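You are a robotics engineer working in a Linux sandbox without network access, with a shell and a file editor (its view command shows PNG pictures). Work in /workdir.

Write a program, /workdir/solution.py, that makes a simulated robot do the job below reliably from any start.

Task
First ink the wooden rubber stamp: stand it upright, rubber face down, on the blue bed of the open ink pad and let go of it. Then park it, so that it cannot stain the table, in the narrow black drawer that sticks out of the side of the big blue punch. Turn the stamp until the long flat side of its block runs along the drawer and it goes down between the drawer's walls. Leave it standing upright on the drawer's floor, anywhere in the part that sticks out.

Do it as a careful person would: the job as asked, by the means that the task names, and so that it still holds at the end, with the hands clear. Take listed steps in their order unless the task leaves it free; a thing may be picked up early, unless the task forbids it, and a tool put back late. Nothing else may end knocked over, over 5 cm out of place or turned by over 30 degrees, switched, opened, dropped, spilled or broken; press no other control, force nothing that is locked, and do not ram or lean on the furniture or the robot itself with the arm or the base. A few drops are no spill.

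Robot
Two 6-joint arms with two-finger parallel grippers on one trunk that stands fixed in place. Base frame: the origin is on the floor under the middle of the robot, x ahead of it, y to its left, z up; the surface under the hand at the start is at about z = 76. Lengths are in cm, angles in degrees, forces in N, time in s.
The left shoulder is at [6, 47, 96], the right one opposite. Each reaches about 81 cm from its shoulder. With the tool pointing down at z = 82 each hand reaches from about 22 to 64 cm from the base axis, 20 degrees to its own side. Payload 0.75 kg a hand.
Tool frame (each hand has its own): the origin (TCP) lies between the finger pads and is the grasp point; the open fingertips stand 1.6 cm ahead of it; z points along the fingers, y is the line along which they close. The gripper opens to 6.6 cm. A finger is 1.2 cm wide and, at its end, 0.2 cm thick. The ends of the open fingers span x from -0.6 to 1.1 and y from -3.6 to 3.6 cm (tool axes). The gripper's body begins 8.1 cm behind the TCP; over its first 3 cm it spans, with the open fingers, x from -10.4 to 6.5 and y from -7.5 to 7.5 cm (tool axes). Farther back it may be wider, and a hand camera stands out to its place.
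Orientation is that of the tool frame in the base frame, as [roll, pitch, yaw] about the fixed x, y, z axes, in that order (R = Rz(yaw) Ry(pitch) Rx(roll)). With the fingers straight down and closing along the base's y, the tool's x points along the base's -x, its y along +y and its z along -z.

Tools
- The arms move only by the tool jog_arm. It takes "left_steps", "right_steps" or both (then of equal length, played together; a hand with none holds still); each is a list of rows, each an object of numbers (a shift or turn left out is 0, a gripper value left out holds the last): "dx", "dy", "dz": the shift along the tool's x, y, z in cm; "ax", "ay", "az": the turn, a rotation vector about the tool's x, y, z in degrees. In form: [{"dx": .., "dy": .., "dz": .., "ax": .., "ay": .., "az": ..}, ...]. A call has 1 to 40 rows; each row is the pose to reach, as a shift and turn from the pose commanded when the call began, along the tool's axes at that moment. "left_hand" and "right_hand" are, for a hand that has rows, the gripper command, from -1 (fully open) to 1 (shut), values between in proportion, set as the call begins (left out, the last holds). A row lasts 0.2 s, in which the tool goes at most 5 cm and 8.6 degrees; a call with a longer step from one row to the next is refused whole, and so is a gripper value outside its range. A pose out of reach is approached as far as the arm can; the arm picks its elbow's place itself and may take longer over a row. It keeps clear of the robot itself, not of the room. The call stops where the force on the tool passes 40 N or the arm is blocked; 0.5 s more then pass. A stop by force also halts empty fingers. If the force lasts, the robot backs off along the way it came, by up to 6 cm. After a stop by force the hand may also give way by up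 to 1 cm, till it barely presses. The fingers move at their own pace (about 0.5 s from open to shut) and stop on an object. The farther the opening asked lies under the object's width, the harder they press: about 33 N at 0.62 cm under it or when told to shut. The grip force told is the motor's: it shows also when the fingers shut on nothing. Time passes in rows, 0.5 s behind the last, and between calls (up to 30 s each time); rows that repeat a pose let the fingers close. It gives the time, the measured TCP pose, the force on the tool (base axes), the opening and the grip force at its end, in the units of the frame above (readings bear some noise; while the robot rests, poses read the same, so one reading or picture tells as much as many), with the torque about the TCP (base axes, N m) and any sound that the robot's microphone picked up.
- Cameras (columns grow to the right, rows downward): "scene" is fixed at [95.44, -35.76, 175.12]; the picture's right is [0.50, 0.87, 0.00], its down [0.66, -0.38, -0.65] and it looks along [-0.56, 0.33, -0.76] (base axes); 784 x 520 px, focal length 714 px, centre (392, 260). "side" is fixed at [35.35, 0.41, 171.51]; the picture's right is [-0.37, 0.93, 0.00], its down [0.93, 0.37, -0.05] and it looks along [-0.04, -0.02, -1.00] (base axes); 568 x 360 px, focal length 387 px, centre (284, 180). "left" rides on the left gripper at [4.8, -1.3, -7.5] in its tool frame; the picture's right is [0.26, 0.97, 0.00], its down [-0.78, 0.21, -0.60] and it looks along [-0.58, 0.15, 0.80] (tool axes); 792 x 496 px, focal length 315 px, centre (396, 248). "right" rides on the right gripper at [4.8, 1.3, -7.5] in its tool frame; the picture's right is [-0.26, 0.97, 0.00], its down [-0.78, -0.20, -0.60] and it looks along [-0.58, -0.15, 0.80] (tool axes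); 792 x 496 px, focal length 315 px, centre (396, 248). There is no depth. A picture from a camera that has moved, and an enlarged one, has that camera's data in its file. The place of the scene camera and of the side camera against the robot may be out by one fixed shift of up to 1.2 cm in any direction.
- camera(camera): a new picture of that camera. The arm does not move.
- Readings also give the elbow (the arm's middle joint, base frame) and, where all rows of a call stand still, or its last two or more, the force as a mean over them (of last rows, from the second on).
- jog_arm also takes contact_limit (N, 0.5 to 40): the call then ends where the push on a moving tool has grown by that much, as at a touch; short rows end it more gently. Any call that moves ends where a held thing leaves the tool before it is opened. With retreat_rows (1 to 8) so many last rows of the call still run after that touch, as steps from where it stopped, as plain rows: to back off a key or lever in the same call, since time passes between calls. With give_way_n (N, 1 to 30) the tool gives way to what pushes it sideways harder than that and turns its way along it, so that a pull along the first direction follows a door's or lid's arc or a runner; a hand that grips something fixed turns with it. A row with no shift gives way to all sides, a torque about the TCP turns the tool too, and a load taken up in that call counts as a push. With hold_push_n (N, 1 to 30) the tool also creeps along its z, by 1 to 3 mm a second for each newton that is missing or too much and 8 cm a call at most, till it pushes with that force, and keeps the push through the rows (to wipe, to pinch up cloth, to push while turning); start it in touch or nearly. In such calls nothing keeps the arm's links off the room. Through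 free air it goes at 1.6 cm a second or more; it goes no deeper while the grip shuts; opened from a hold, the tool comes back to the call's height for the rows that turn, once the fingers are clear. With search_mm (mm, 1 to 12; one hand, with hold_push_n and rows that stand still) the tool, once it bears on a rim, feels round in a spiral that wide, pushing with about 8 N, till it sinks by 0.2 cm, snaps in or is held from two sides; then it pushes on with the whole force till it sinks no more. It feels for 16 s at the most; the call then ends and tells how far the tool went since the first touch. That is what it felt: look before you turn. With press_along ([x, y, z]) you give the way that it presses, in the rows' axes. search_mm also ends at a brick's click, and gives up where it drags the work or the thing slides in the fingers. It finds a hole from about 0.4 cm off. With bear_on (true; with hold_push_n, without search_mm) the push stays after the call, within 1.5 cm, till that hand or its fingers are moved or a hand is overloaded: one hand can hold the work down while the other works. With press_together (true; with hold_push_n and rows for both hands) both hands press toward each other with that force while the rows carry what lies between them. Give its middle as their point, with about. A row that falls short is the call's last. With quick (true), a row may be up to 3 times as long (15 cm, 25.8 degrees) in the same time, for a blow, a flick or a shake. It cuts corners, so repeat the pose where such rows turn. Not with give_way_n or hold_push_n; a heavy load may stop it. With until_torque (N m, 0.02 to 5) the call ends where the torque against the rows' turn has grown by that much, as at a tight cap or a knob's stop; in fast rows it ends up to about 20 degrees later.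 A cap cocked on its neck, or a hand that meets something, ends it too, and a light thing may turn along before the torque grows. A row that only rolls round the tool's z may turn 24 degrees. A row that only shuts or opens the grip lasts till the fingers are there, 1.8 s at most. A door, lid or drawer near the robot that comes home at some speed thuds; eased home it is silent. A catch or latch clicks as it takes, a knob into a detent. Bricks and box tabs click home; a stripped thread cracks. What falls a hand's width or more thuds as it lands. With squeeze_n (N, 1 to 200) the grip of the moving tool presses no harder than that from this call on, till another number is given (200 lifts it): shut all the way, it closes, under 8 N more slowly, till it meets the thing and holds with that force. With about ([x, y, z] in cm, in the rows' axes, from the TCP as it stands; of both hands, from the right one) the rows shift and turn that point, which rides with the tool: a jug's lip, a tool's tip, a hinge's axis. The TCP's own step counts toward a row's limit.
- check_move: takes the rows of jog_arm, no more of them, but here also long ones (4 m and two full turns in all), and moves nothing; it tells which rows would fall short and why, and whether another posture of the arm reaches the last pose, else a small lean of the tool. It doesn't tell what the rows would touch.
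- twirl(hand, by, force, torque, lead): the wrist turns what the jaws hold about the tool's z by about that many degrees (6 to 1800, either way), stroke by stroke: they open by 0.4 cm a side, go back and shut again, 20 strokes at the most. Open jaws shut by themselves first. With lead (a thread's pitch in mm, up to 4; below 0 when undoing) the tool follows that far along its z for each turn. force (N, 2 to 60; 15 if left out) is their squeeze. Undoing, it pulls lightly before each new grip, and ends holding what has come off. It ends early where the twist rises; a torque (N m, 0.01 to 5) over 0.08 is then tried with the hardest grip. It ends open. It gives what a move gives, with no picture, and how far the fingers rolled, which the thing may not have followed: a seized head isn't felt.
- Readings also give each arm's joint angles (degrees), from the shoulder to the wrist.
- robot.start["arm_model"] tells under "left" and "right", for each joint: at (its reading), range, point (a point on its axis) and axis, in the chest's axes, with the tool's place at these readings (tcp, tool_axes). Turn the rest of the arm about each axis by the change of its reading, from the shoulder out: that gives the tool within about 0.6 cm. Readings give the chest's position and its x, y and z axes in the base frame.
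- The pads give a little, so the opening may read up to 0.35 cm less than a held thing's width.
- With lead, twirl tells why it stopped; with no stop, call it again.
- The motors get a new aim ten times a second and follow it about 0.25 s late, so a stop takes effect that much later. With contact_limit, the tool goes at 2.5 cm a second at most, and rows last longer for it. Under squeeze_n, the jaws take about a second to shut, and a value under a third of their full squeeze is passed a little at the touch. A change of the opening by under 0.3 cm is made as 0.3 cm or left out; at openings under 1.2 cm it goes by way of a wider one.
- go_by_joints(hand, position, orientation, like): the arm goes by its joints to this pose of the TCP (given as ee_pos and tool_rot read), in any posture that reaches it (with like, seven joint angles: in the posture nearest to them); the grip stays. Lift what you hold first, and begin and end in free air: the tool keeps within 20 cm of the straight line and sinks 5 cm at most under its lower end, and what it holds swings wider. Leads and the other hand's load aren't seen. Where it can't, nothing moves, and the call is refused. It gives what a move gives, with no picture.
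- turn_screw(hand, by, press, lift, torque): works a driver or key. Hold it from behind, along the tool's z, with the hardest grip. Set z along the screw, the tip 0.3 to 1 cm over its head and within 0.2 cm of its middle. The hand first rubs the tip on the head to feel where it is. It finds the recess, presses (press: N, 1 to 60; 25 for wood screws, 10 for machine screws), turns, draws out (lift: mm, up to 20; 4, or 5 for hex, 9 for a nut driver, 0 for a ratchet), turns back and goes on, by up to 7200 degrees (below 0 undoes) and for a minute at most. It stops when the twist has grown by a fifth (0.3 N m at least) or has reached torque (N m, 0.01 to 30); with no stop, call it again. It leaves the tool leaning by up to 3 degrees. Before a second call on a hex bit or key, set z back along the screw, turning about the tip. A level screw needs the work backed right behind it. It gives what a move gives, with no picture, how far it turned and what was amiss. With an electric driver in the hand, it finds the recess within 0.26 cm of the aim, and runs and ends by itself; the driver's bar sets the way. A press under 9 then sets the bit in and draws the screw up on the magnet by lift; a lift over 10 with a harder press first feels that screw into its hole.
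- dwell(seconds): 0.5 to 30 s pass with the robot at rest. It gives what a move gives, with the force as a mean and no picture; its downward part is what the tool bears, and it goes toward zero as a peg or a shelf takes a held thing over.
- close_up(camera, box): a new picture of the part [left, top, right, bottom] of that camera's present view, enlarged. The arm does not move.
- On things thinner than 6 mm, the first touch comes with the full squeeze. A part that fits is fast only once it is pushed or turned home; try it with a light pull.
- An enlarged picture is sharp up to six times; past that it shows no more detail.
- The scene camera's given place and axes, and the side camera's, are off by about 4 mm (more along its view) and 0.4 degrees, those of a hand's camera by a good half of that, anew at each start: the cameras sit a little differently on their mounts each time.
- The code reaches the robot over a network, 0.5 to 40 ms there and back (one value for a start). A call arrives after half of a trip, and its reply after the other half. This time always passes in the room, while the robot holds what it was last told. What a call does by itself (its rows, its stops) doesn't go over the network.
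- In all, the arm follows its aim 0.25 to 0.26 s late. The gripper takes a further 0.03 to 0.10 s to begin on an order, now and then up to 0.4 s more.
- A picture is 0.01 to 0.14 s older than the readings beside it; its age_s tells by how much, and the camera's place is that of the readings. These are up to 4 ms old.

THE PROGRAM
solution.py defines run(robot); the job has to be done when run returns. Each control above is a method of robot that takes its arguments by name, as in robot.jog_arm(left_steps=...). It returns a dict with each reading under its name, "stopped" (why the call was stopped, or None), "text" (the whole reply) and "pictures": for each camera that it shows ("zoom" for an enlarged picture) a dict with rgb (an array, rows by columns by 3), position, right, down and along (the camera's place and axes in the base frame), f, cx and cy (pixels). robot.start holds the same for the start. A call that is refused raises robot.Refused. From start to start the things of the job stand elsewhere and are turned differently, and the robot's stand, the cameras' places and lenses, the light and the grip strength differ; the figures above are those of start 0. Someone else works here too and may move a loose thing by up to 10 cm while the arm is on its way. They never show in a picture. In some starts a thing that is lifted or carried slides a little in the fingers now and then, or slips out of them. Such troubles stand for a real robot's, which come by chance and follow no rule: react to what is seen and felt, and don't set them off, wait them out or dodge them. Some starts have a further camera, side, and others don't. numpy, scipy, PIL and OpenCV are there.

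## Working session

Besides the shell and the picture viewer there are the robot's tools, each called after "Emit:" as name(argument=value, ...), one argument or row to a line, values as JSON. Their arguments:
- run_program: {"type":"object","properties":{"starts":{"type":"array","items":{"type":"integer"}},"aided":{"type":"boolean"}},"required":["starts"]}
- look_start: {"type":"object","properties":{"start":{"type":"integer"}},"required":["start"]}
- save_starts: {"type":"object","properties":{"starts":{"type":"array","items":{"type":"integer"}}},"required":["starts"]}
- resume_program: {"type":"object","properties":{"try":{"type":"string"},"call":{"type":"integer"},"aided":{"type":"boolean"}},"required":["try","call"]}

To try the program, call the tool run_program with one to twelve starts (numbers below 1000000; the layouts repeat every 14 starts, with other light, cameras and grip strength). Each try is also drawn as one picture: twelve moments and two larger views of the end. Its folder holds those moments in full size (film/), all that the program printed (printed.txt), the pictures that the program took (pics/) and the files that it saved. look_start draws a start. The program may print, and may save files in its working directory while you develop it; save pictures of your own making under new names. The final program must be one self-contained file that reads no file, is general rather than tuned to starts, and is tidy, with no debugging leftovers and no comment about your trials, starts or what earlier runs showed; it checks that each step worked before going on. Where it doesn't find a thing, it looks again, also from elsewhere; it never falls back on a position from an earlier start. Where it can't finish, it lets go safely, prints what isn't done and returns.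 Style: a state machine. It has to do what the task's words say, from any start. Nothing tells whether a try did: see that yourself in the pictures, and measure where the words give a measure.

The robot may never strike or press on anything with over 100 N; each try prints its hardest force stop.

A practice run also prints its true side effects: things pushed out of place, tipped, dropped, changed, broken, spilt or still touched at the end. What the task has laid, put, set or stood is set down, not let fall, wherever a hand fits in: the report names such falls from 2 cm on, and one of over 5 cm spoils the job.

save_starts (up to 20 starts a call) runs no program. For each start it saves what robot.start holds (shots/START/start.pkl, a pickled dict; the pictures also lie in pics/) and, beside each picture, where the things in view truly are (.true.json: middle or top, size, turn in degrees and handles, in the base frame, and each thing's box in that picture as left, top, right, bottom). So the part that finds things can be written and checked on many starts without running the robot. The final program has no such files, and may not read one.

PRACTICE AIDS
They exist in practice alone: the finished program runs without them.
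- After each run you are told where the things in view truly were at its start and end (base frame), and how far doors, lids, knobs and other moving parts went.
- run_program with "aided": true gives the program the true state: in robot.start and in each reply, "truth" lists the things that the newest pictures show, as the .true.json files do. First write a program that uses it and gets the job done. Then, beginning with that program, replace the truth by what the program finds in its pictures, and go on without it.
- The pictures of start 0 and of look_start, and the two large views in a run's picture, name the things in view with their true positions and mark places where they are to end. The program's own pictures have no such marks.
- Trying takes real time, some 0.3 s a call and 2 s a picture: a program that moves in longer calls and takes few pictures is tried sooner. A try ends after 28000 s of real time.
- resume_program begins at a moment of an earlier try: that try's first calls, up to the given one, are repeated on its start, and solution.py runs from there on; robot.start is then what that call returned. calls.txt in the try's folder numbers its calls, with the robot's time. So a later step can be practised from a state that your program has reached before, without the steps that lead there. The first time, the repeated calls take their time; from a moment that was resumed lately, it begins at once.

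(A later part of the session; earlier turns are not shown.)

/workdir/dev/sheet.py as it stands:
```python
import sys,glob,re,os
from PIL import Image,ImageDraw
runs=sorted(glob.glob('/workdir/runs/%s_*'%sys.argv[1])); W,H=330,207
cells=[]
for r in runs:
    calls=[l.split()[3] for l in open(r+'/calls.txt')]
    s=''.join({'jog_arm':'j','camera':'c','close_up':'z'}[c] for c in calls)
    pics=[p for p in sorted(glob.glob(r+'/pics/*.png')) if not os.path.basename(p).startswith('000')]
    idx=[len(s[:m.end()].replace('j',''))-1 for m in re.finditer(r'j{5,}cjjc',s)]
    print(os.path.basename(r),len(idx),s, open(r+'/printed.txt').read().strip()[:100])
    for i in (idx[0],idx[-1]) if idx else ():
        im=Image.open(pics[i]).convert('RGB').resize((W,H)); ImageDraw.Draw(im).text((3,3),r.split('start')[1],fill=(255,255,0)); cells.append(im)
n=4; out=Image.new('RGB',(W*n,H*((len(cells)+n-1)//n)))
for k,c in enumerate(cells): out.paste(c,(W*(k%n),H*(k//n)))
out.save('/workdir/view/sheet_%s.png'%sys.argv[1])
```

View /workdir/view/sheet_031.png

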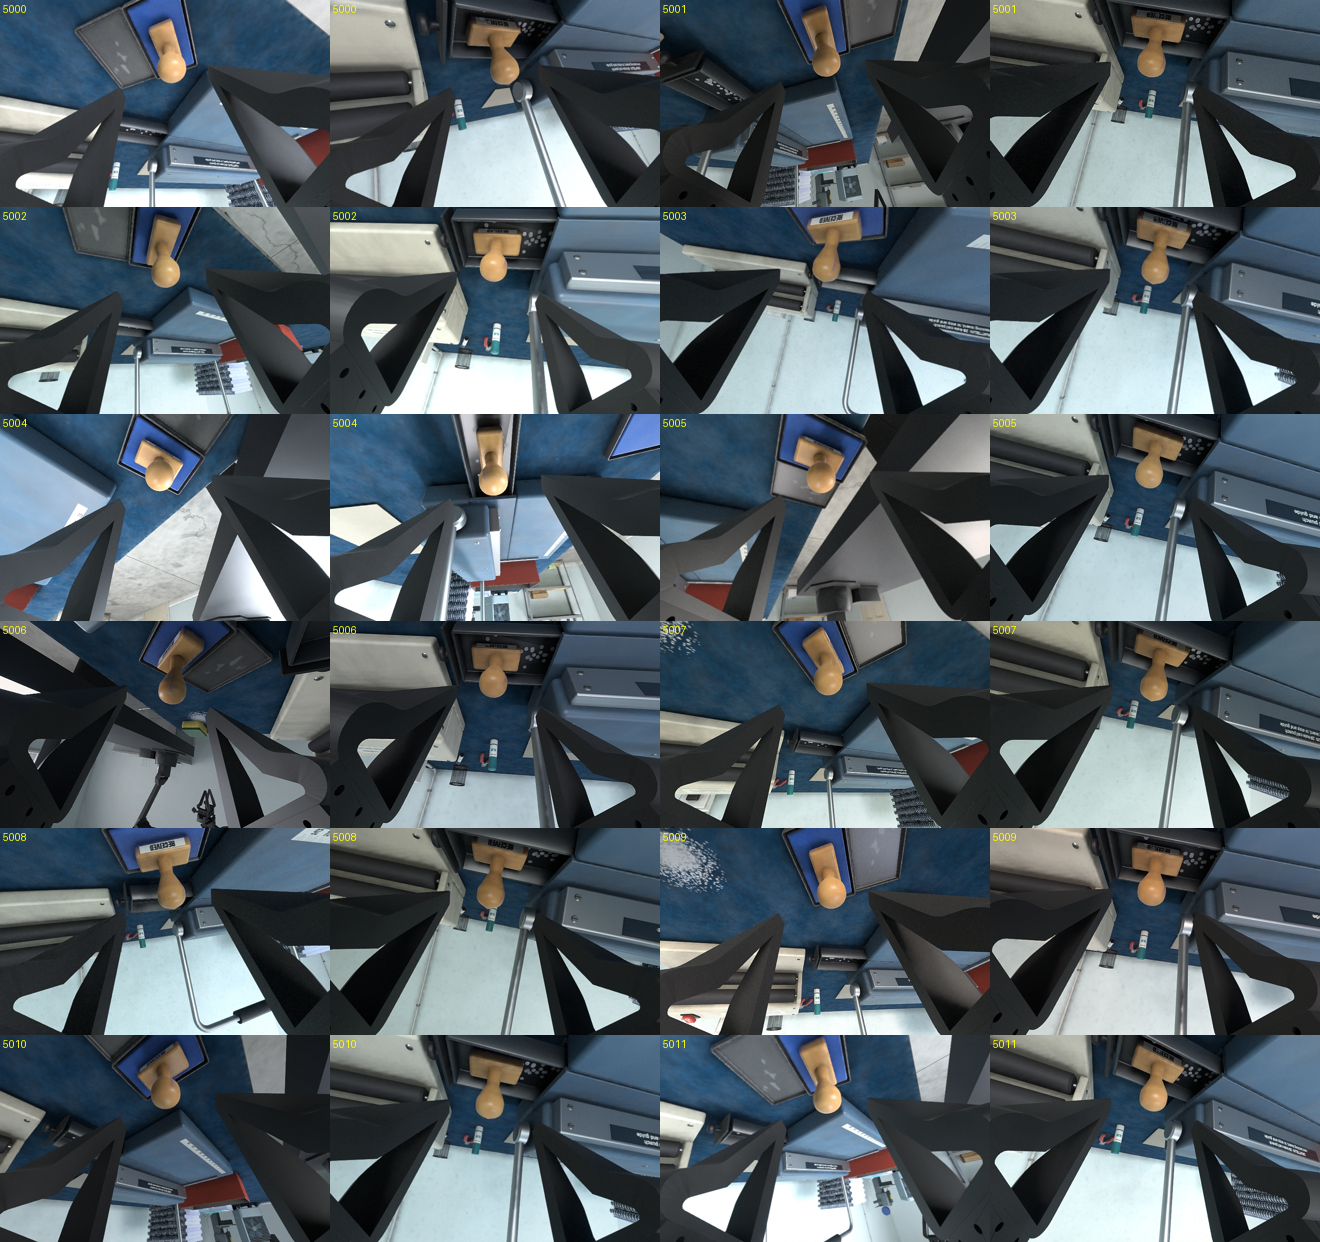

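Emit:
run_program(
  starts=[5012,5013,217364,331905,448212,502771,613058,724419,835506,946133,157820,268947],
)

```text
start 5012: the program ran to its end; ended at 92 s after 70 calls; force stops 0; side effects: none; picture: runs/032_start5012/film.png
truly, at the start (base frame, cm): rubber stamp middle [39.0, -12.0, 79.9], turned -90.0 degrees; ink pad top [28.5, 0.0, 77.4], turned -9.0 degrees; punch drawer top [54.2, 18.4, 77.8], turned -90.0 degrees; sponge middle [31.0, -27.0, 77.6]; upper rubber roller middle [62.0, -18.0, 85.1], turned to -0.0 degrees (shut 0.0, open 360.0); ink pad middle [29.1, 3.6, 76.8], turned -9.0 degrees; lower rubber roller middle [62.0, -18.0, 80.7], turned to -0.0 degrees (shut 0.0, open 360.0); punch lever middle [60.0, 31.0, 101.9], turned to -0.0 degrees (shut 0.0, open 62.0); chad drawer middle [54.2, 16.9, 78.2], slid to 12.0 (shut 0.0, open 12.0); coil roller middle [64.0, -18.0, 81.6], turned -90.0 degrees; coil punch middle [50.0, 31.0, 81.6], turned -90.0 degrees; roller switch middle [69.9, -29.0, 87.9], turned to -13.0 degrees (shut -13.0, open 13.0)
truly, at the end (base frame, cm): rubber stamp middle [54.2, 6.3, 81.7], turned 90.0 degrees; ink pad top [28.5, 0.0, 77.4], turned -9.0 degrees; punch drawer top [54.2, 18.4, 77.8], turned -90.0 degrees; sponge middle [31.0, -27.0, 77.6]; punch lever middle [60.0, 31.0, 101.9], turned to -0.0 degrees (shut 0.0, open 62.0); coil punch middle [50.0, 31.0, 81.6], turned -90.0 degrees; chad drawer middle [54.2, 16.9, 78.2], slid to 12.0 (shut 0.0, open 12.0); roller switch middle [69.9, -29.0, 87.9], turned to -13.0 degrees (shut -13.0, open 13.0); upper rubber roller middle [62.0, -18.0, 85.1], turned to -0.0 degrees (shut 0.0, open 360.0)
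truly, parts that move: upper rubber roller turns from 0 (shut) to 360 (open) degrees: -0 at the start, -0 to -0 on the way, -0 at the end; lower rubber roller turns from 0 (shut) to 360 (open) degrees: -0 at the start, -0 to -0 on the way, -0 at the end; punch lever turns from 0 (shut) to 62 (open) degrees: -0 at the start, -0 to -0 on the way, -0 at the end; chad drawer slides from 0 (shut) to 120 (open) mm: 120 at the start, 120 to 120 on the way, 120 at the end; roller switch turns from -13 (shut) to 13 (open) degrees: -13 at the start, -13 to -13 on the way, -13 at the end

start 5013: the program ran to its end; ended at 92 s after 75 calls; force stops 0; side effects: none; picture: runs/032_start5013/film.png
truly, at the start (base frame, cm): rubber stamp middle [39.0, -7.0, 79.9], turned -90.0 degrees; ink pad top [27.9, 9.7, 77.4], turned -128.0 degrees; punch drawer top [54.2, 23.4, 77.8], turned -90.0 degrees; punch lever middle [60.0, 36.0, 101.9], turned to -0.0 degrees (shut 0.0, open 62.0); coil punch middle [50.0, 36.0, 81.6], turned -90.0 degrees; chad drawer middle [54.2, 21.9, 78.2], slid to 12.0 (shut 0.0, open 12.0); sponge middle [31.0, -22.0, 77.6]; ink pad middle [30.8, 7.5, 76.8], turned -128.0 degrees; upper rubber roller middle [62.0, -13.0, 85.1], turned to -0.0 degrees (shut 0.0, open 360.0); lower rubber roller middle [62.0, -13.0, 80.7], turned to -0.0 degrees (shut 0.0, open 360.0); coil roller middle [64.0, -13.0, 81.6], turned -90.0 degrees; roller switch middle [70.0, -24.0, 87.9], turned to -13.0 degrees (shut -13.0, open 13.0)
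truly, at the end (base frame, cm): rubber stamp middle [54.0, 10.8, 81.7], turned -91.0 degrees; ink pad top [27.9, 9.7, 77.4], turned -128.0 degrees; punch drawer top [54.2, 23.4, 77.8], turned -90.0 degrees; punch lever middle [60.0, 36.0, 101.9], turned to -0.0 degrees (shut 0.0, open 62.0); coil punch middle [50.0, 36.0, 81.6], turned -90.0 degrees; sponge middle [31.0, -22.0, 77.6]; chad drawer middle [54.2, 21.9, 78.2], slid to 12.0 (shut 0.0, open 12.0); shoe box middle [51.3, 77.2, 81.6], turned -93.0 degrees
truly, parts that move: punch lever turns from 0 (shut) to 62 (open) degrees: -0 at the start, -0 to -0 on the way, -0 at the end; chad drawer slides from 0 (shut) to 120 (open) mm: 120 at the start, 120 to 120 on the way, 120 at the end; upper rubber roller turns from 0 (shut) to 360 (open) degrees: -0 at the start, -0 to -0 on the way, -0 at the end; lower rubber roller turns from 0 (shut) to 360 (open) degrees: -0 at the start, -0 to -0 on the way, -0 at the end; roller switch turns from -13 (shut) to 13 (open) degrees: -13 at the start, -13 to -13 on the way, -13 at the end

start 217364: the program ran to its end; ended at 94 s after 74 calls; force stops 0; side effects: none; picture: runs/032_start217364/film.png
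truly, at the start (base frame, cm): rubber stamp middle [39.0, -12.0, 79.9], turned -90.0 degrees; ink pad top [28.5, 0.0, 77.4], turned -9.0 degrees; punch drawer top [54.2, 18.4, 77.8], turned -90.0 degrees; sponge middle [31.0, -27.0, 77.6]; ink pad middle [29.1, 3.6, 76.8], turned -9.0 degrees; upper rubber roller middle [62.0, -18.0, 85.1], turned to -0.0 degrees (shut 0.0, open 360.0); chad drawer middle [54.2, 16.9, 78.2], slid to 12.0 (shut 0.0, open 12.0); punch lever middle [60.0, 31.0, 101.9], turned to -0.0 degrees (shut 0.0, open 62.0); lower rubber roller middle [62.0, -18.0, 80.7], turned to -0.0 degrees (shut 0.0, open 360.0); coil punch middle [50.0, 31.0, 81.6], turned -90.0 degrees; roller switch middle [69.9, -29.0, 87.9], turned to -13.0 degrees (shut -13.0, open 13.0); coil roller middle [64.0, -18.0, 81.6], turned -90.0 degrees
truly, at the end (base frame, cm): rubber stamp middle [54.5, 6.3, 81.7], turned 90.0 degrees; ink pad top [28.5, 0.0, 77.4], turned -9.0 degrees; punch drawer top [54.2, 18.4, 77.8], turned -90.0 degrees; sponge middle [31.0, -27.0, 77.6]; punch lever middle [60.0, 31.0, 101.9], turned to -0.0 degrees (shut 0.0, open 62.0); coil punch middle [50.0, 31.0, 81.6], turned -90.0 degrees; shoe box middle [51.3, 72.2, 81.6], turned -93.0 degrees; chad drawer middle [54.2, 16.9, 78.2], slid to 12.0 (shut 0.0, open 12.0); binding coil middle [52.0, 78.8, 77.8], turned -93.0 degrees; roller switch middle [69.9, -29.0, 87.9], turned to -13.0 degrees (shut -13.0, open 13.0); upper rubber roller middle [62.0, -18.0, 85.1], turned to -0.0 degrees (shut 0.0, open 360.0)
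truly, parts that move: upper rubber roller turns from 0 (shut) to 360 (open) degrees: -0 at the start, -0 to -0 on the way, -0 at the end; chad drawer slides from 0 (shut) to 120 (open) mm: 120 at the start, 120 to 120 on the way, 120 at the end; punch lever turns from 0 (shut) to 62 (open) degrees: -0 at the start, -0 to -0 on the way, -0 at the end; lower rubber roller turns from 0 (shut) to 360 (open) degrees: -0 at the start, -0 to -0 on the way, -0 at the end; roller switch turns from -13 (shut) to 13 (open) degrees: -13 at the start, -13 to -13 on the way, -13 at the end

start 331905: the program ran to its end; ended at 97 s after 78 calls; force stops 0; side effects: none; picture: runs/032_start331905/film.png
truly, at the start (base frame, cm): rubber stamp middle [39.0, -7.0, 79.9], turned -90.0 degrees; ink pad top [26.6, 2.0, 77.4], turned -3.0 degrees; punch drawer top [54.2, 23.4, 77.8], turned -90.0 degrees; ink pad middle [26.8, 5.6, 76.8], turned -3.0 degrees; sponge middle [31.0, -22.0, 77.6]; chad drawer middle [54.2, 21.9, 78.2], slid to 12.0 (shut 0.0, open 12.0); punch lever middle [60.0, 36.0, 101.9], turned to -0.0 degrees (shut 0.0, open 62.0); coil punch middle [50.0, 36.0, 81.6], turned -90.0 degrees; upper rubber roller middle [62.0, -13.0, 85.1], turned to -0.0 degrees (shut 0.0, open 360.0); lower rubber roller middle [62.0, -13.0, 80.7], turned to -0.0 degrees (shut 0.0, open 360.0)
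truly, at the end (base frame, cm): rubber stamp middle [54.3, 12.1, 81.7], turned 88.0 degrees; ink pad top [26.6, 2.0, 77.4], turned -3.0 degrees; punch drawer top [54.2, 23.4, 77.8], turned -90.0 degrees; punch lever middle [60.0, 36.0, 101.9], turned to -0.0 degrees (shut 0.0, open 62.0); coil punch middle [50.0, 36.0, 81.6], turned -90.0 degrees; sponge middle [31.0, -22.0, 77.6]; chad drawer middle [54.2, 21.9, 78.2], slid to 12.0 (shut 0.0, open 12.0)
truly, parts that move: chad drawer slides from 0 (shut) to 120 (open) mm: 120 at the start, 120 to 120 on the way, 120 at the end; punch lever turns from 0 (shut) to 62 (open) degrees: -0 at the start, -0 to -0 on the way, -0 at the end; upper rubber roller turns from 0 (shut) to 360 (open) degrees: -0 at the start, -0 to -0 on the way, -0 at the end; lower rubber roller turns from 0 (shut) to 360 (open) degrees: -0 at the start, -0 to -0 on the way, -0 at the end; roller switch turns from -13 (shut) to 13 (open) degrees: -13 at the start, -13 to -13 on the way, -13 at the end

start 448212: the program ran to its end; ended at 94 s after 79 calls; force stops 0; side effects: none; picture: runs/032_start448212/film.png
truly, at the start (base frame, cm): rubber stamp middle [39.0, -17.0, 79.9], turned -90.0 degrees; ink pad top [32.1, -0.7, 77.4], turned -136.0 degrees; punch drawer top [54.2, 13.4, 77.8], turned -90.0 degrees; sponge middle [31.0, -32.0, 77.6]; ink pad middle [34.6, -3.3, 76.8], turned -136.0 degrees; chad drawer middle [54.2, 11.9, 78.2], slid to 12.0 (shut 0.0, open 12.0); upper rubber roller middle [62.0, -23.0, 85.1], turned to -0.0 degrees (shut 0.0, open 360.0); punch lever middle [60.0, 26.0, 101.9], turned to -0.0 degrees (shut 0.0, open 62.0); coil punch middle [50.0, 26.0, 81.6], turned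 -90.0 degrees; lower rubber roller middle [62.0, -23.0, 80.7], turned to -0.0 degrees (shut 0.0, open 360.0); coil roller middle [64.0, -23.0, 81.6], turned -90.0 degrees; roller switch middle [69.9, -34.0, 87.9], turned to -13.0 degrees (shut -13.0, open 13.0)
truly, at the end (base frame, cm): rubber stamp middle [54.7, 1.8, 81.7], turned -90.0 degrees; ink pad top [32.1, -0.7, 77.4], turned -136.0 degrees; punch drawer top [54.2, 13.4, 77.8], turned -90.0 degrees; sponge middle [31.0, -32.0, 77.6]; shoe box middle [51.3, 67.2, 81.6], turned -93.0 degrees; punch lever middle [60.0, 26.0, 101.9], turned to -0.0 degrees (shut 0.0, open 62.0); coil punch middle [50.0, 26.0, 81.6], turned -90.0 degrees; upper rubber roller middle [62.0, -23.0, 85.1], turned to -0.0 degrees (shut 0.0, open 360.0); roller switch middle [69.9, -34.0, 87.9], turned to -13.0 degrees (shut -13.0, open 13.0); lower rubber roller middle [62.0, -23.0, 80.7], turned to -0.0 degrees (shut 0.0, open 360.0)
truly, parts that move: chad drawer slides from 0 (shut) to 120 (open) mm: 120 at the start, 120 to 120 on the way, 120 at the end; upper rubber roller turns from 0 (shut) to 360 (open) degrees: -0 at the start, -0 to -0 on the way, -0 at the end; punch lever turns from 0 (shut) to 62 (open) degrees: -0 at the start, -0 to -0 on the way, -0 at the end; lower rubber roller turns from 0 (shut) to 360 (open) degrees: -0 at the start, -0 to -0 on the way, -0 at the end; roller switch turns from -13 (shut) to 13 (open) degrees: -13 at the start, -13 to -13 on the way, -13 at the end

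start 502771: the program ran to its end; ended at 92 s after 75 calls; force stops 0; side effects: none; picture: runs/032_start502771/film.png
truly, at the start (base frame, cm): rubber stamp middle [39.0, -12.0, 79.9], turned -90.0 degrees; ink pad top [34.0, 2.7, 77.4], turned 89.0 degrees; punch drawer top [54.2, 18.4, 77.8], turned -90.0 degrees; sponge middle [31.0, -27.0, 77.6]; ink pad middle [30.4, 2.8, 76.8], turned 89.0 degrees; punch lever middle [60.0, 31.0, 101.9], turned to -0.0 degrees (shut 0.0, open 62.0); upper rubber roller middle [62.0, -18.0, 85.1], turned to -0.0 degrees (shut 0.0, open 360.0); chad drawer middle [54.2, 16.9, 78.2], slid to 12.0 (shut 0.0, open 12.0); lower rubber roller middle [62.0, -18.0, 80.7], turned to -0.0 degrees (shut 0.0, open 360.0); coil punch middle [50.0, 31.0, 81.6], turned -90.0 degrees; coil roller middle [64.0, -18.0, 81.6], turned -90.0 degrees; roller switch middle [69.9, -29.0, 87.9], turned to -13.0 degrees (shut -13.0, open 13.0)
truly, at the end (base frame, cm): rubber stamp middle [54.4, 6.2, 81.7], turned -90.0 degrees; ink pad top [34.0, 2.7, 77.4], turned 89.0 degrees; punch drawer top [54.2, 18.4, 77.8], turned -90.0 degrees; sponge middle [31.0, -27.0, 77.6]; punch lever middle [60.0, 31.0, 101.9], turned to -0.0 degrees (shut 0.0, open 62.0); coil punch middle [50.0, 31.0, 81.6], turned -90.0 degrees; shoe box middle [51.3, 72.2, 81.6], turned -93.0 degrees; chad drawer middle [54.2, 16.9, 78.2], slid to 12.0 (shut 0.0, open 12.0); roller switch middle [69.9, -29.0, 87.9], turned to -13.0 degrees (shut -13.0, open 13.0)
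truly, parts that move: punch lever turns from 0 (shut) to 62 (open) degrees: -0 at the start, -0 to -0 on the way, -0 at the end; upper rubber roller turns from 0 (shut) to 360 (open) degrees: -0 at the start, -0 to -0 on the way, -0 at the end; chad drawer slides from 0 (shut) to 120 (open) mm: 120 at the start, 120 to 120 on the way, 120 at the end; lower rubber roller turns from 0 (shut) to 360 (open) degrees: -0 at the start, -0 to -0 on the way, -0 at the end; roller switch turns from -13 (shut) to 13 (open) degrees: -13 at the start, -13 to -13 on the way, -13 at the end

start 613058: the program ran to its end; ended at 97 s after 76 calls; force stops 0; side effects: none; picture: runs/032_start613058/film.png
truly, at the start (base frame, cm): rubber stamp middle [39.0, -12.0, 79.9], turned -90.0 degrees; ink pad top [31.6, 4.0, 77.4], turned 176.0 degrees; punch drawer top [54.2, 18.4, 77.8], turned -90.0 degrees; upper rubber roller middle [62.0, -18.0, 85.1], turned to -0.0 degrees (shut 0.0, open 360.0); sponge middle [31.0, -27.0, 77.6]; lower rubber roller middle [62.0, -18.0, 80.7], turned to -0.0 degrees (shut 0.0, open 360.0); roller switch middle [69.9, -29.0, 87.9], turned to -13.0 degrees (shut -13.0, open 13.0); ink pad middle [31.4, 0.4, 76.8], turned 176.0 degrees; coil roller middle [64.0, -18.0, 81.6], turned -90.0 degrees; chad drawer middle [54.2, 16.9, 78.2], slid to 12.0 (shut 0.0, open 12.0); punch lever middle [60.0, 31.0, 101.9], turned to -0.0 degrees (shut 0.0, open 62.0); coil punch middle [50.0, 31.0, 81.6], turned -90.0 degrees
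truly, at the end (base frame, cm): rubber stamp middle [54.5, 6.4, 81.7], turned 92.0 degrees; ink pad top [31.6, 4.0, 77.4], turned 176.0 degrees; punch drawer top [54.2, 18.4, 77.8], turned -90.0 degrees; sponge middle [31.0, -27.0, 77.6]; punch lever middle [60.0, 31.0, 101.9], turned to -0.0 degrees (shut 0.0, open 62.0); coil punch middle [50.0, 31.0, 81.6], turned -90.0 degrees; shoe box middle [51.3, 72.2, 81.6], turned -93.0 degrees; chad drawer middle [54.2, 16.9, 78.2], slid to 12.0 (shut 0.0, open 12.0); binding coil middle [52.0, 78.8, 77.8], turned -93.0 degrees
truly, parts that move: upper rubber roller turns from 0 (shut) to 360 (open) degrees: -0 at the start, -0 to -0 on the way, -0 at the end; lower rubber roller turns from 0 (shut) to 360 (open) degrees: -0 at the start, -0 to -0 on the way, -0 at the end; roller switch turns from -13 (shut) to 13 (open) degrees: -13 at the start, -13 to -13 on the way, -13 at the end; chad drawer slides from 0 (shut) to 120 (open) mm: 120 at the start, 120 to 120 on the way, 120 at the end; punch lever turns from 0 (shut) to 62 (open) degrees: -0 at the start, -0 to -0 on the way, -0 at the end

start 724419: the program ran to its end; ended at 89 s after 72 calls; force stops 0; side effects: none; picture: runs/032_start724419/film.png
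truly, at the start (base frame, cm): rubber stamp middle [39.0, -12.0, 79.9], turned -90.0 degrees; ink pad top [34.0, 2.7, 77.4], turned 89.0 degrees; punch drawer top [54.2, 18.4, 77.8], turned -90.0 degrees; chad drawer middle [54.2, 16.9, 78.2], slid to 12.0 (shut 0.0, open 12.0); ink pad middle [30.4, 2.8, 76.8], turned 89.0 degrees; coil punch middle [50.0, 31.0, 81.6], turned -90.0 degrees; punch lever middle [60.0, 31.0, 101.9], turned to -0.0 degrees (shut 0.0, open 62.0); sponge middle [31.0, -27.0, 77.6]; upper rubber roller middle [62.0, -18.0, 85.1], turned to -0.0 degrees (shut 0.0, open 360.0); lower rubber roller middle [62.0, -18.0, 80.7], turned to -0.0 degrees (shut 0.0, open 360.0); coil roller middle [64.0, -18.0, 81.6], turned -90.0 degrees; roller switch middle [69.9, -29.0, 87.9], turned to -13.0 degrees (shut -13.0, open 13.0)
truly, at the end (base frame, cm): rubber stamp middle [54.4, 6.2, 81.7], turned -91.0 degrees; ink pad top [34.0, 2.7, 77.4], turned 89.0 degrees; punch drawer top [54.2, 18.4, 77.8], turned -90.0 degrees; sponge middle [31.0, -27.0, 77.6]; punch lever middle [60.0, 31.0, 101.9], turned to -0.0 degrees (shut 0.0, open 62.0); coil punch middle [50.0, 31.0, 81.6], turned -90.0 degrees; binding coil middle [51.5, 70.2, 77.8], turned -93.0 degrees; shoe box middle [51.3, 72.2, 81.6], turned -93.0 degrees; binding coil middle [51.1, 74.5, 77.8], turned -93.0 degrees; chad drawer middle [54.2, 16.9, 78.2], slid to 12.0 (shut 0.0, open 12.0); roller switch middle [69.9, -29.0, 87.9], turned to -13.0 degrees (shut -13.0, open 13.0)
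truly, parts that move: chad drawer slides from 0 (shut) to 120 (open) mm: 120 at the start, 120 to 120 on the way, 120 at the end; punch lever turns from 0 (shut) to 62 (open) degrees: -0 at the start, -0 to -0 on the way, -0 at the end; upper rubber roller turns from 0 (shut) to 360 (open) degrees: -0 at the start, -0 to -0 on the way, -0 at the end; lower rubber roller turns from 0 (shut) to 360 (open) degrees: -0 at the start, -0 to -0 on the way, -0 at the end; roller switch turns from -13 (shut) to 13 (open) degrees: -13 at the start, -13 to -13 on the way, -13 at the end

start 835506: the program ran to its end; ended at 94 s after 73 calls; force stops 0; side effects: none; picture: runs/032_start835506/film.png
truly, at the start (base frame, cm): rubber stamp middle [39.0, -12.0, 79.9], turned -90.0 degrees; ink pad top [28.5, 0.0, 77.4], turned -9.0 degrees; punch drawer top [54.2, 18.4, 77.8], turned -90.0 degrees; sponge middle [31.0, -27.0, 77.6]; chad drawer middle [54.2, 16.9, 78.2], slid to 12.0 (shut 0.0, open 12.0); coil punch middle [50.0, 31.0, 81.6], turned -90.0 degrees; punch lever middle [60.0, 31.0, 101.9], turned to -0.0 degrees (shut 0.0, open 62.0); upper rubber roller middle [62.0, -18.0, 85.1], turned to -0.0 degrees (shut 0.0, open 360.0); ink pad middle [29.1, 3.6, 76.8], turned -9.0 degrees; lower rubber roller middle [62.0, -18.0, 80.7], turned to -0.0 degrees (shut 0.0, open 360.0); coil roller middle [64.0, -18.0, 81.6], turned -90.0 degrees; roller switch middle [70.0, -29.0, 87.9], turned to -13.0 degrees (shut -13.0, open 13.0)
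truly, at the end (base frame, cm): rubber stamp middle [54.2, 6.4, 81.7], turned 90.0 degrees; ink pad top [28.5, 0.0, 77.4], turned -9.0 degrees; punch drawer top [54.2, 18.4, 77.8], turned -90.0 degrees; sponge middle [31.0, -27.0, 77.6]; punch lever middle [60.0, 31.0, 101.9], turned to -0.0 degrees (shut 0.0, open 62.0); coil punch middle [50.0, 31.0, 81.6], turned -90.0 degrees; binding coil middle [51.5, 70.2, 77.8], turned -93.0 degrees; shoe box middle [51.3, 72.2, 81.6], turned -93.0 degrees; binding coil middle [51.1, 74.5, 77.8], turned -93.0 degrees; chad drawer middle [54.2, 16.9, 78.2], slid to 12.0 (shut 0.0, open 12.0); roller switch middle [70.0, -29.0, 87.9], turned to -13.0 degrees (shut -13.0, open 13.0); upper rubber roller middle [62.0, -18.0, 85.1], turned to -0.0 degrees (shut 0.0, open 360.0)
truly, parts that move: chad drawer slides from 0 (shut) to 120 (open) mm: 120 at the start, 120 to 120 on the way, 120 at the end; punch lever turns from 0 (shut) to 62 (open) degrees: -0 at the start, -0 to -0 on the way, -0 at the end; upper rubber roller turns from 0 (shut) to 360 (open) degrees: -0 at the start, -0 to -0 on the way, -0 at the end; lower rubber roller turns from 0 (shut) to 360 (open) degrees: -0 at the start, -0 to -0 on the way, -0 at the end; roller switch turns from -13 (shut) to 13 (open) degrees: -13 at the start, -13 to -13 on the way, -13 at the end

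start 946133: the program ran to its end; ended at 89 s after 71 calls; force stops 0; side effects: none; picture: runs/032_start946133/film.png
truly, at the start (base frame, cm): rubber stamp middle [39.0, -7.0, 79.9], turned -90.0 degrees; ink pad top [32.0, 9.7, 77.4], turned -113.0 degrees; punch drawer top [54.2, 23.4, 77.8], turned -90.0 degrees; sponge middle [31.0, -22.0, 77.6]; punch lever middle [60.0, 36.0, 101.9], turned to -0.0 degrees (shut 0.0, open 62.0); ink pad middle [35.3, 8.3, 76.8], turned -113.0 degrees; upper rubber roller middle [62.0, -13.0, 85.1], turned to -0.0 degrees (shut 0.0, open 360.0); chad drawer middle [54.2, 21.9, 78.2], slid to 12.0 (shut 0.0, open 12.0); coil punch middle [50.0, 36.0, 81.6], turned -90.0 degrees; lower rubber roller middle [62.0, -13.0, 80.7], turned to -0.0 degrees (shut 0.0, open 360.0); coil roller middle [64.0, -13.0, 81.6], turned -90.0 degrees; roller switch middle [70.0, -24.0, 87.9], turned to -13.0 degrees (shut -13.0, open 13.0)
truly, at the end (base frame, cm): rubber stamp middle [54.3, 11.3, 81.7], turned -90.0 degrees; ink pad top [32.0, 9.7, 77.4], turned -113.0 degrees; punch drawer top [54.2, 23.4, 77.8], turned -90.0 degrees; punch lever middle [60.0, 36.0, 101.9], turned to -0.0 degrees (shut 0.0, open 62.0); coil punch middle [50.0, 36.0, 81.6], turned -90.0 degrees; sponge middle [31.0, -22.0, 77.6]; chad drawer middle [54.2, 21.9, 78.2], slid to 12.0 (shut 0.0, open 12.0); shoe box middle [51.3, 77.2, 81.6], turned -93.0 degrees; ink pad middle [35.3, 8.3, 76.8], turned -113.0 degrees
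truly, parts that move: punch lever turns from 0 (shut) to 62 (open) degrees: -0 at the start, -0 to -0 on the way, -0 at the end; upper rubber roller turns from 0 (shut) to 360 (open) degrees: -0 at the start, -0 to -0 on the way, -0 at the end; chad drawer slides from 0 (shut) to 120 (open) mm: 120 at the start, 120 to 120 on the way, 120 at the end; lower rubber roller turns from 0 (shut) to 360 (open) degrees: -0 at the start, -0 to -0 on the way, -0 at the end; roller switch turns from -13 (shut) to 13 (open) degrees: -13 at the start, -13 to -13 on the way, -13 at the end

start 157820: the program ran to its end; ended at 104 s after 77 calls; force stops 0; side effects: none; picture: runs/032_start157820/film.png
truly, at the start (base frame, cm): rubber stamp middle [39.0, -12.0, 79.9], turned -90.0 degrees; ink pad top [31.6, 4.0, 77.4], turned 176.0 degrees; punch drawer top [54.2, 18.4, 77.8], turned -90.0 degrees; ink pad middle [31.4, 0.4, 76.8], turned 176.0 degrees; sponge middle [31.0, -27.0, 77.6]; chad drawer middle [54.2, 16.9, 78.2], slid to 12.0 (shut 0.0, open 12.0); coil punch middle [50.0, 31.0, 81.6], turned -90.0 degrees; punch lever middle [60.0, 31.0, 101.9], turned to -0.0 degrees (shut 0.0, open 62.0); upper rubber roller middle [62.0, -18.0, 85.1], turned to -0.0 degrees (shut 0.0, open 360.0); lower rubber roller middle [62.0, -18.0, 80.7], turned to -0.0 degrees (shut 0.0, open 360.0); coil roller middle [64.0, -18.0, 81.6], turned -90.0 degrees; roller switch middle [69.9, -29.0, 87.9], turned to -13.0 degrees (shut -13.0, open 13.0)
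truly, at the end (base frame, cm): rubber stamp middle [54.6, 6.5, 81.7], turned 90.0 degrees; ink pad top [31.6, 4.0, 77.4], turned 176.0 degrees; punch drawer top [54.2, 18.4, 77.8], turned -90.0 degrees; sponge middle [31.0, -27.0, 77.6]; punch lever middle [60.0, 31.0, 101.9], turned to -0.0 degrees (shut 0.0, open 62.0); coil punch middle [50.0, 31.0, 81.6], turned -90.0 degrees; chad drawer middle [54.2, 16.9, 78.2], slid to 12.0 (shut 0.0, open 12.0); roller switch middle [69.9, -29.0, 87.9], turned to -13.0 degrees (shut -13.0, open 13.0)
truly, parts that move: chad drawer slides from 0 (shut) to 120 (open) mm: 120 at the start, 120 to 120 on the way, 120 at the end; punch lever turns from 0 (shut) to 62 (open) degrees: -0 at the start, -0 to -0 on the way, -0 at the end; upper rubber roller turns from 0 (shut) to 360 (open) degrees: -0 at the start, -0 to -0 on the way, -0 at the end; lower rubber roller turns from 0 (shut) to 360 (open) degrees: -0 at the start, -0 to -0 on the way, -0 at the end; roller switch turns from -13 (shut) to 13 (open) degrees: -13 at the start, -13 to -13 on the way, -13 at the end

start 268947: the program ran to its end; ended at 93 s after 76 calls; force stops 0; side effects: none; picture: runs/032_start268947/film.png
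truly, at the start (base frame, cm): rubber stamp middle [39.0, -7.0, 79.9], turned -90.0 degrees; ink pad top [26.6, 2.0, 77.4], turned -3.0 degrees; punch drawer top [54.2, 23.4, 77.8], turned -90.0 degrees; sponge middle [31.0, -22.0, 77.6]; upper rubber roller middle [62.0, -13.0, 85.1], turned to -0.0 degrees (shut 0.0, open 360.0); lower rubber roller middle [62.0, -13.0, 80.7], turned to -0.0 degrees (shut 0.0, open 360.0); chad drawer middle [54.2, 21.9, 78.2], slid to 12.0 (shut 0.0, open 12.0); punch lever middle [60.0, 36.0, 101.9], turned to -0.0 degrees (shut 0.0, open 62.0); ink pad middle [26.8, 5.6, 76.8], turned -3.0 degrees; roller switch middle [70.0, -24.0, 87.9], turned to -13.0 degrees (shut -13.0, open 13.0); coil roller middle [64.0, -13.0, 81.6], turned -90.0 degrees; coil punch middle [50.0, 36.0, 81.6], turned -90.0 degrees
truly, at the end (base frame, cm): rubber stamp middle [54.3, 12.4, 81.7], turned 87.0 degrees; ink pad top [26.6, 2.0, 77.4], turned -3.0 degrees; punch drawer top [54.2, 23.4, 77.8], turned -90.0 degrees; punch lever middle [60.0, 36.0, 101.9], turned to -0.0 degrees (shut 0.0, open 62.0); coil punch middle [50.0, 36.0, 81.6], turned -90.0 degrees; sponge middle [31.0, -22.0, 77.6]; chad drawer middle [54.2, 21.9, 78.2], slid to 12.0 (shut 0.0, open 12.0)
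truly, parts that move: upper rubber roller turns from 0 (shut) to 360 (open) degrees: -0 at the start, -0 to -0 on the way, -0 at the end; lower rubber roller turns from 0 (shut) to 360 (open) degrees: -0 at the start, -0 to -0 on the way, -0 at the end; chad drawer slides from 0 (shut) to 120 (open) mm: 120 at the start, 120 to 120 on the way, 120 at the end; punch lever turns from 0 (shut) to 62 (open) degrees: -0 at the start, -0 to -0 on the way, -0 at the end; roller switch turns from -13 (shut) to 13 (open) degrees: -13 at the start, -13 to -13 on the way, -13 at the end
```

```bash
cd /workdir/dev; python3 sheet.py 032
```

```text
032_start157820 2 czjjjcjjjjcjjcjccjjcjcjjjjjjjjjjjcjjcjjjcjjcjcjccjjcjjcjjjjjjjjjjjjjjjcjjcjcc 
032_start217364 2 cjjjcjjcjjcjccjjcjcjjjjjjjjjjcjjcjjjcjjcjcjcjccjjcjcjjjjjjjjjjjjjjjcjjcjcc 
032_start268947 2 cjjjcjcjjjjcjccjjcjcjjjjjjjjjjcjjcjjjcjjcjjjcjcjccjjcjcjjjjjjjjjjjjjjcjjcjcc 
032_start331905 2 cjjjcjjcjjjjjcjccjjcjcjjjjjjjjjjcjjcjjjcjjjcjjcjcjccjjcjcjjjjjjjjjjjjjjcjjcjcc 
032_start448212 2 cjjjcjjcjjjcjccjjcjcjjjjjjjjjjcjjcjjcjcjcjccjjjcjjjcjcjjjjjjjjjjjjjjjjjjcjjcjcc 
032_start5012 2 cjjjcjjcjcjccjjjcjcjjjjjjjjjjcjjcjjjcjcjcjccjjcjcjjjjjjjjjjjjjjcjjcjcc 
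032_start5013 2 cjjjcjcjcjccjjjcjcjjjjjjjjjjjcjjcjjjcjjcjjcjccjjcjcjcjjjjjjjjjjjjjjjcjjcjcc 
032_start502771 2 cjjjcjjcjjcjccjjcjcjjjjjjjjjjcjjcjjjcjjjcjjcjccjjcjcjjjjjjjjjjjjjjjjcjjcjcc 
032_start613058 2 cjjjcjjjcjcjccjjcjcjjjjjjjjjjjcjjcjjjcjjcjjjcjcjccjjcjcjjjjjjjjjjjjjjcjjcjcc 
032_start724419 2 ccjjjcjjcjjcjccjjcjcjjjjjjjjjjcjjcjjjcjcjcjccjjcjcjjjjjjjjjjjjjjjcjjcjcc 
032_start835506 2 cjjjcjjcjcjccjjjcjjcjjjjjjjjjjcjjcjjjcjjcjjcjccjjcjcjjjjjjjjjjjjjjcjjcjcc 
032_start946133 2 cjjjcjjcjjcjccjjcjcjjjjjjjjjjjcjjcjjjcjcjcjccjjcjcjjjjjjjjjjjjjjcjjcjcc 
```

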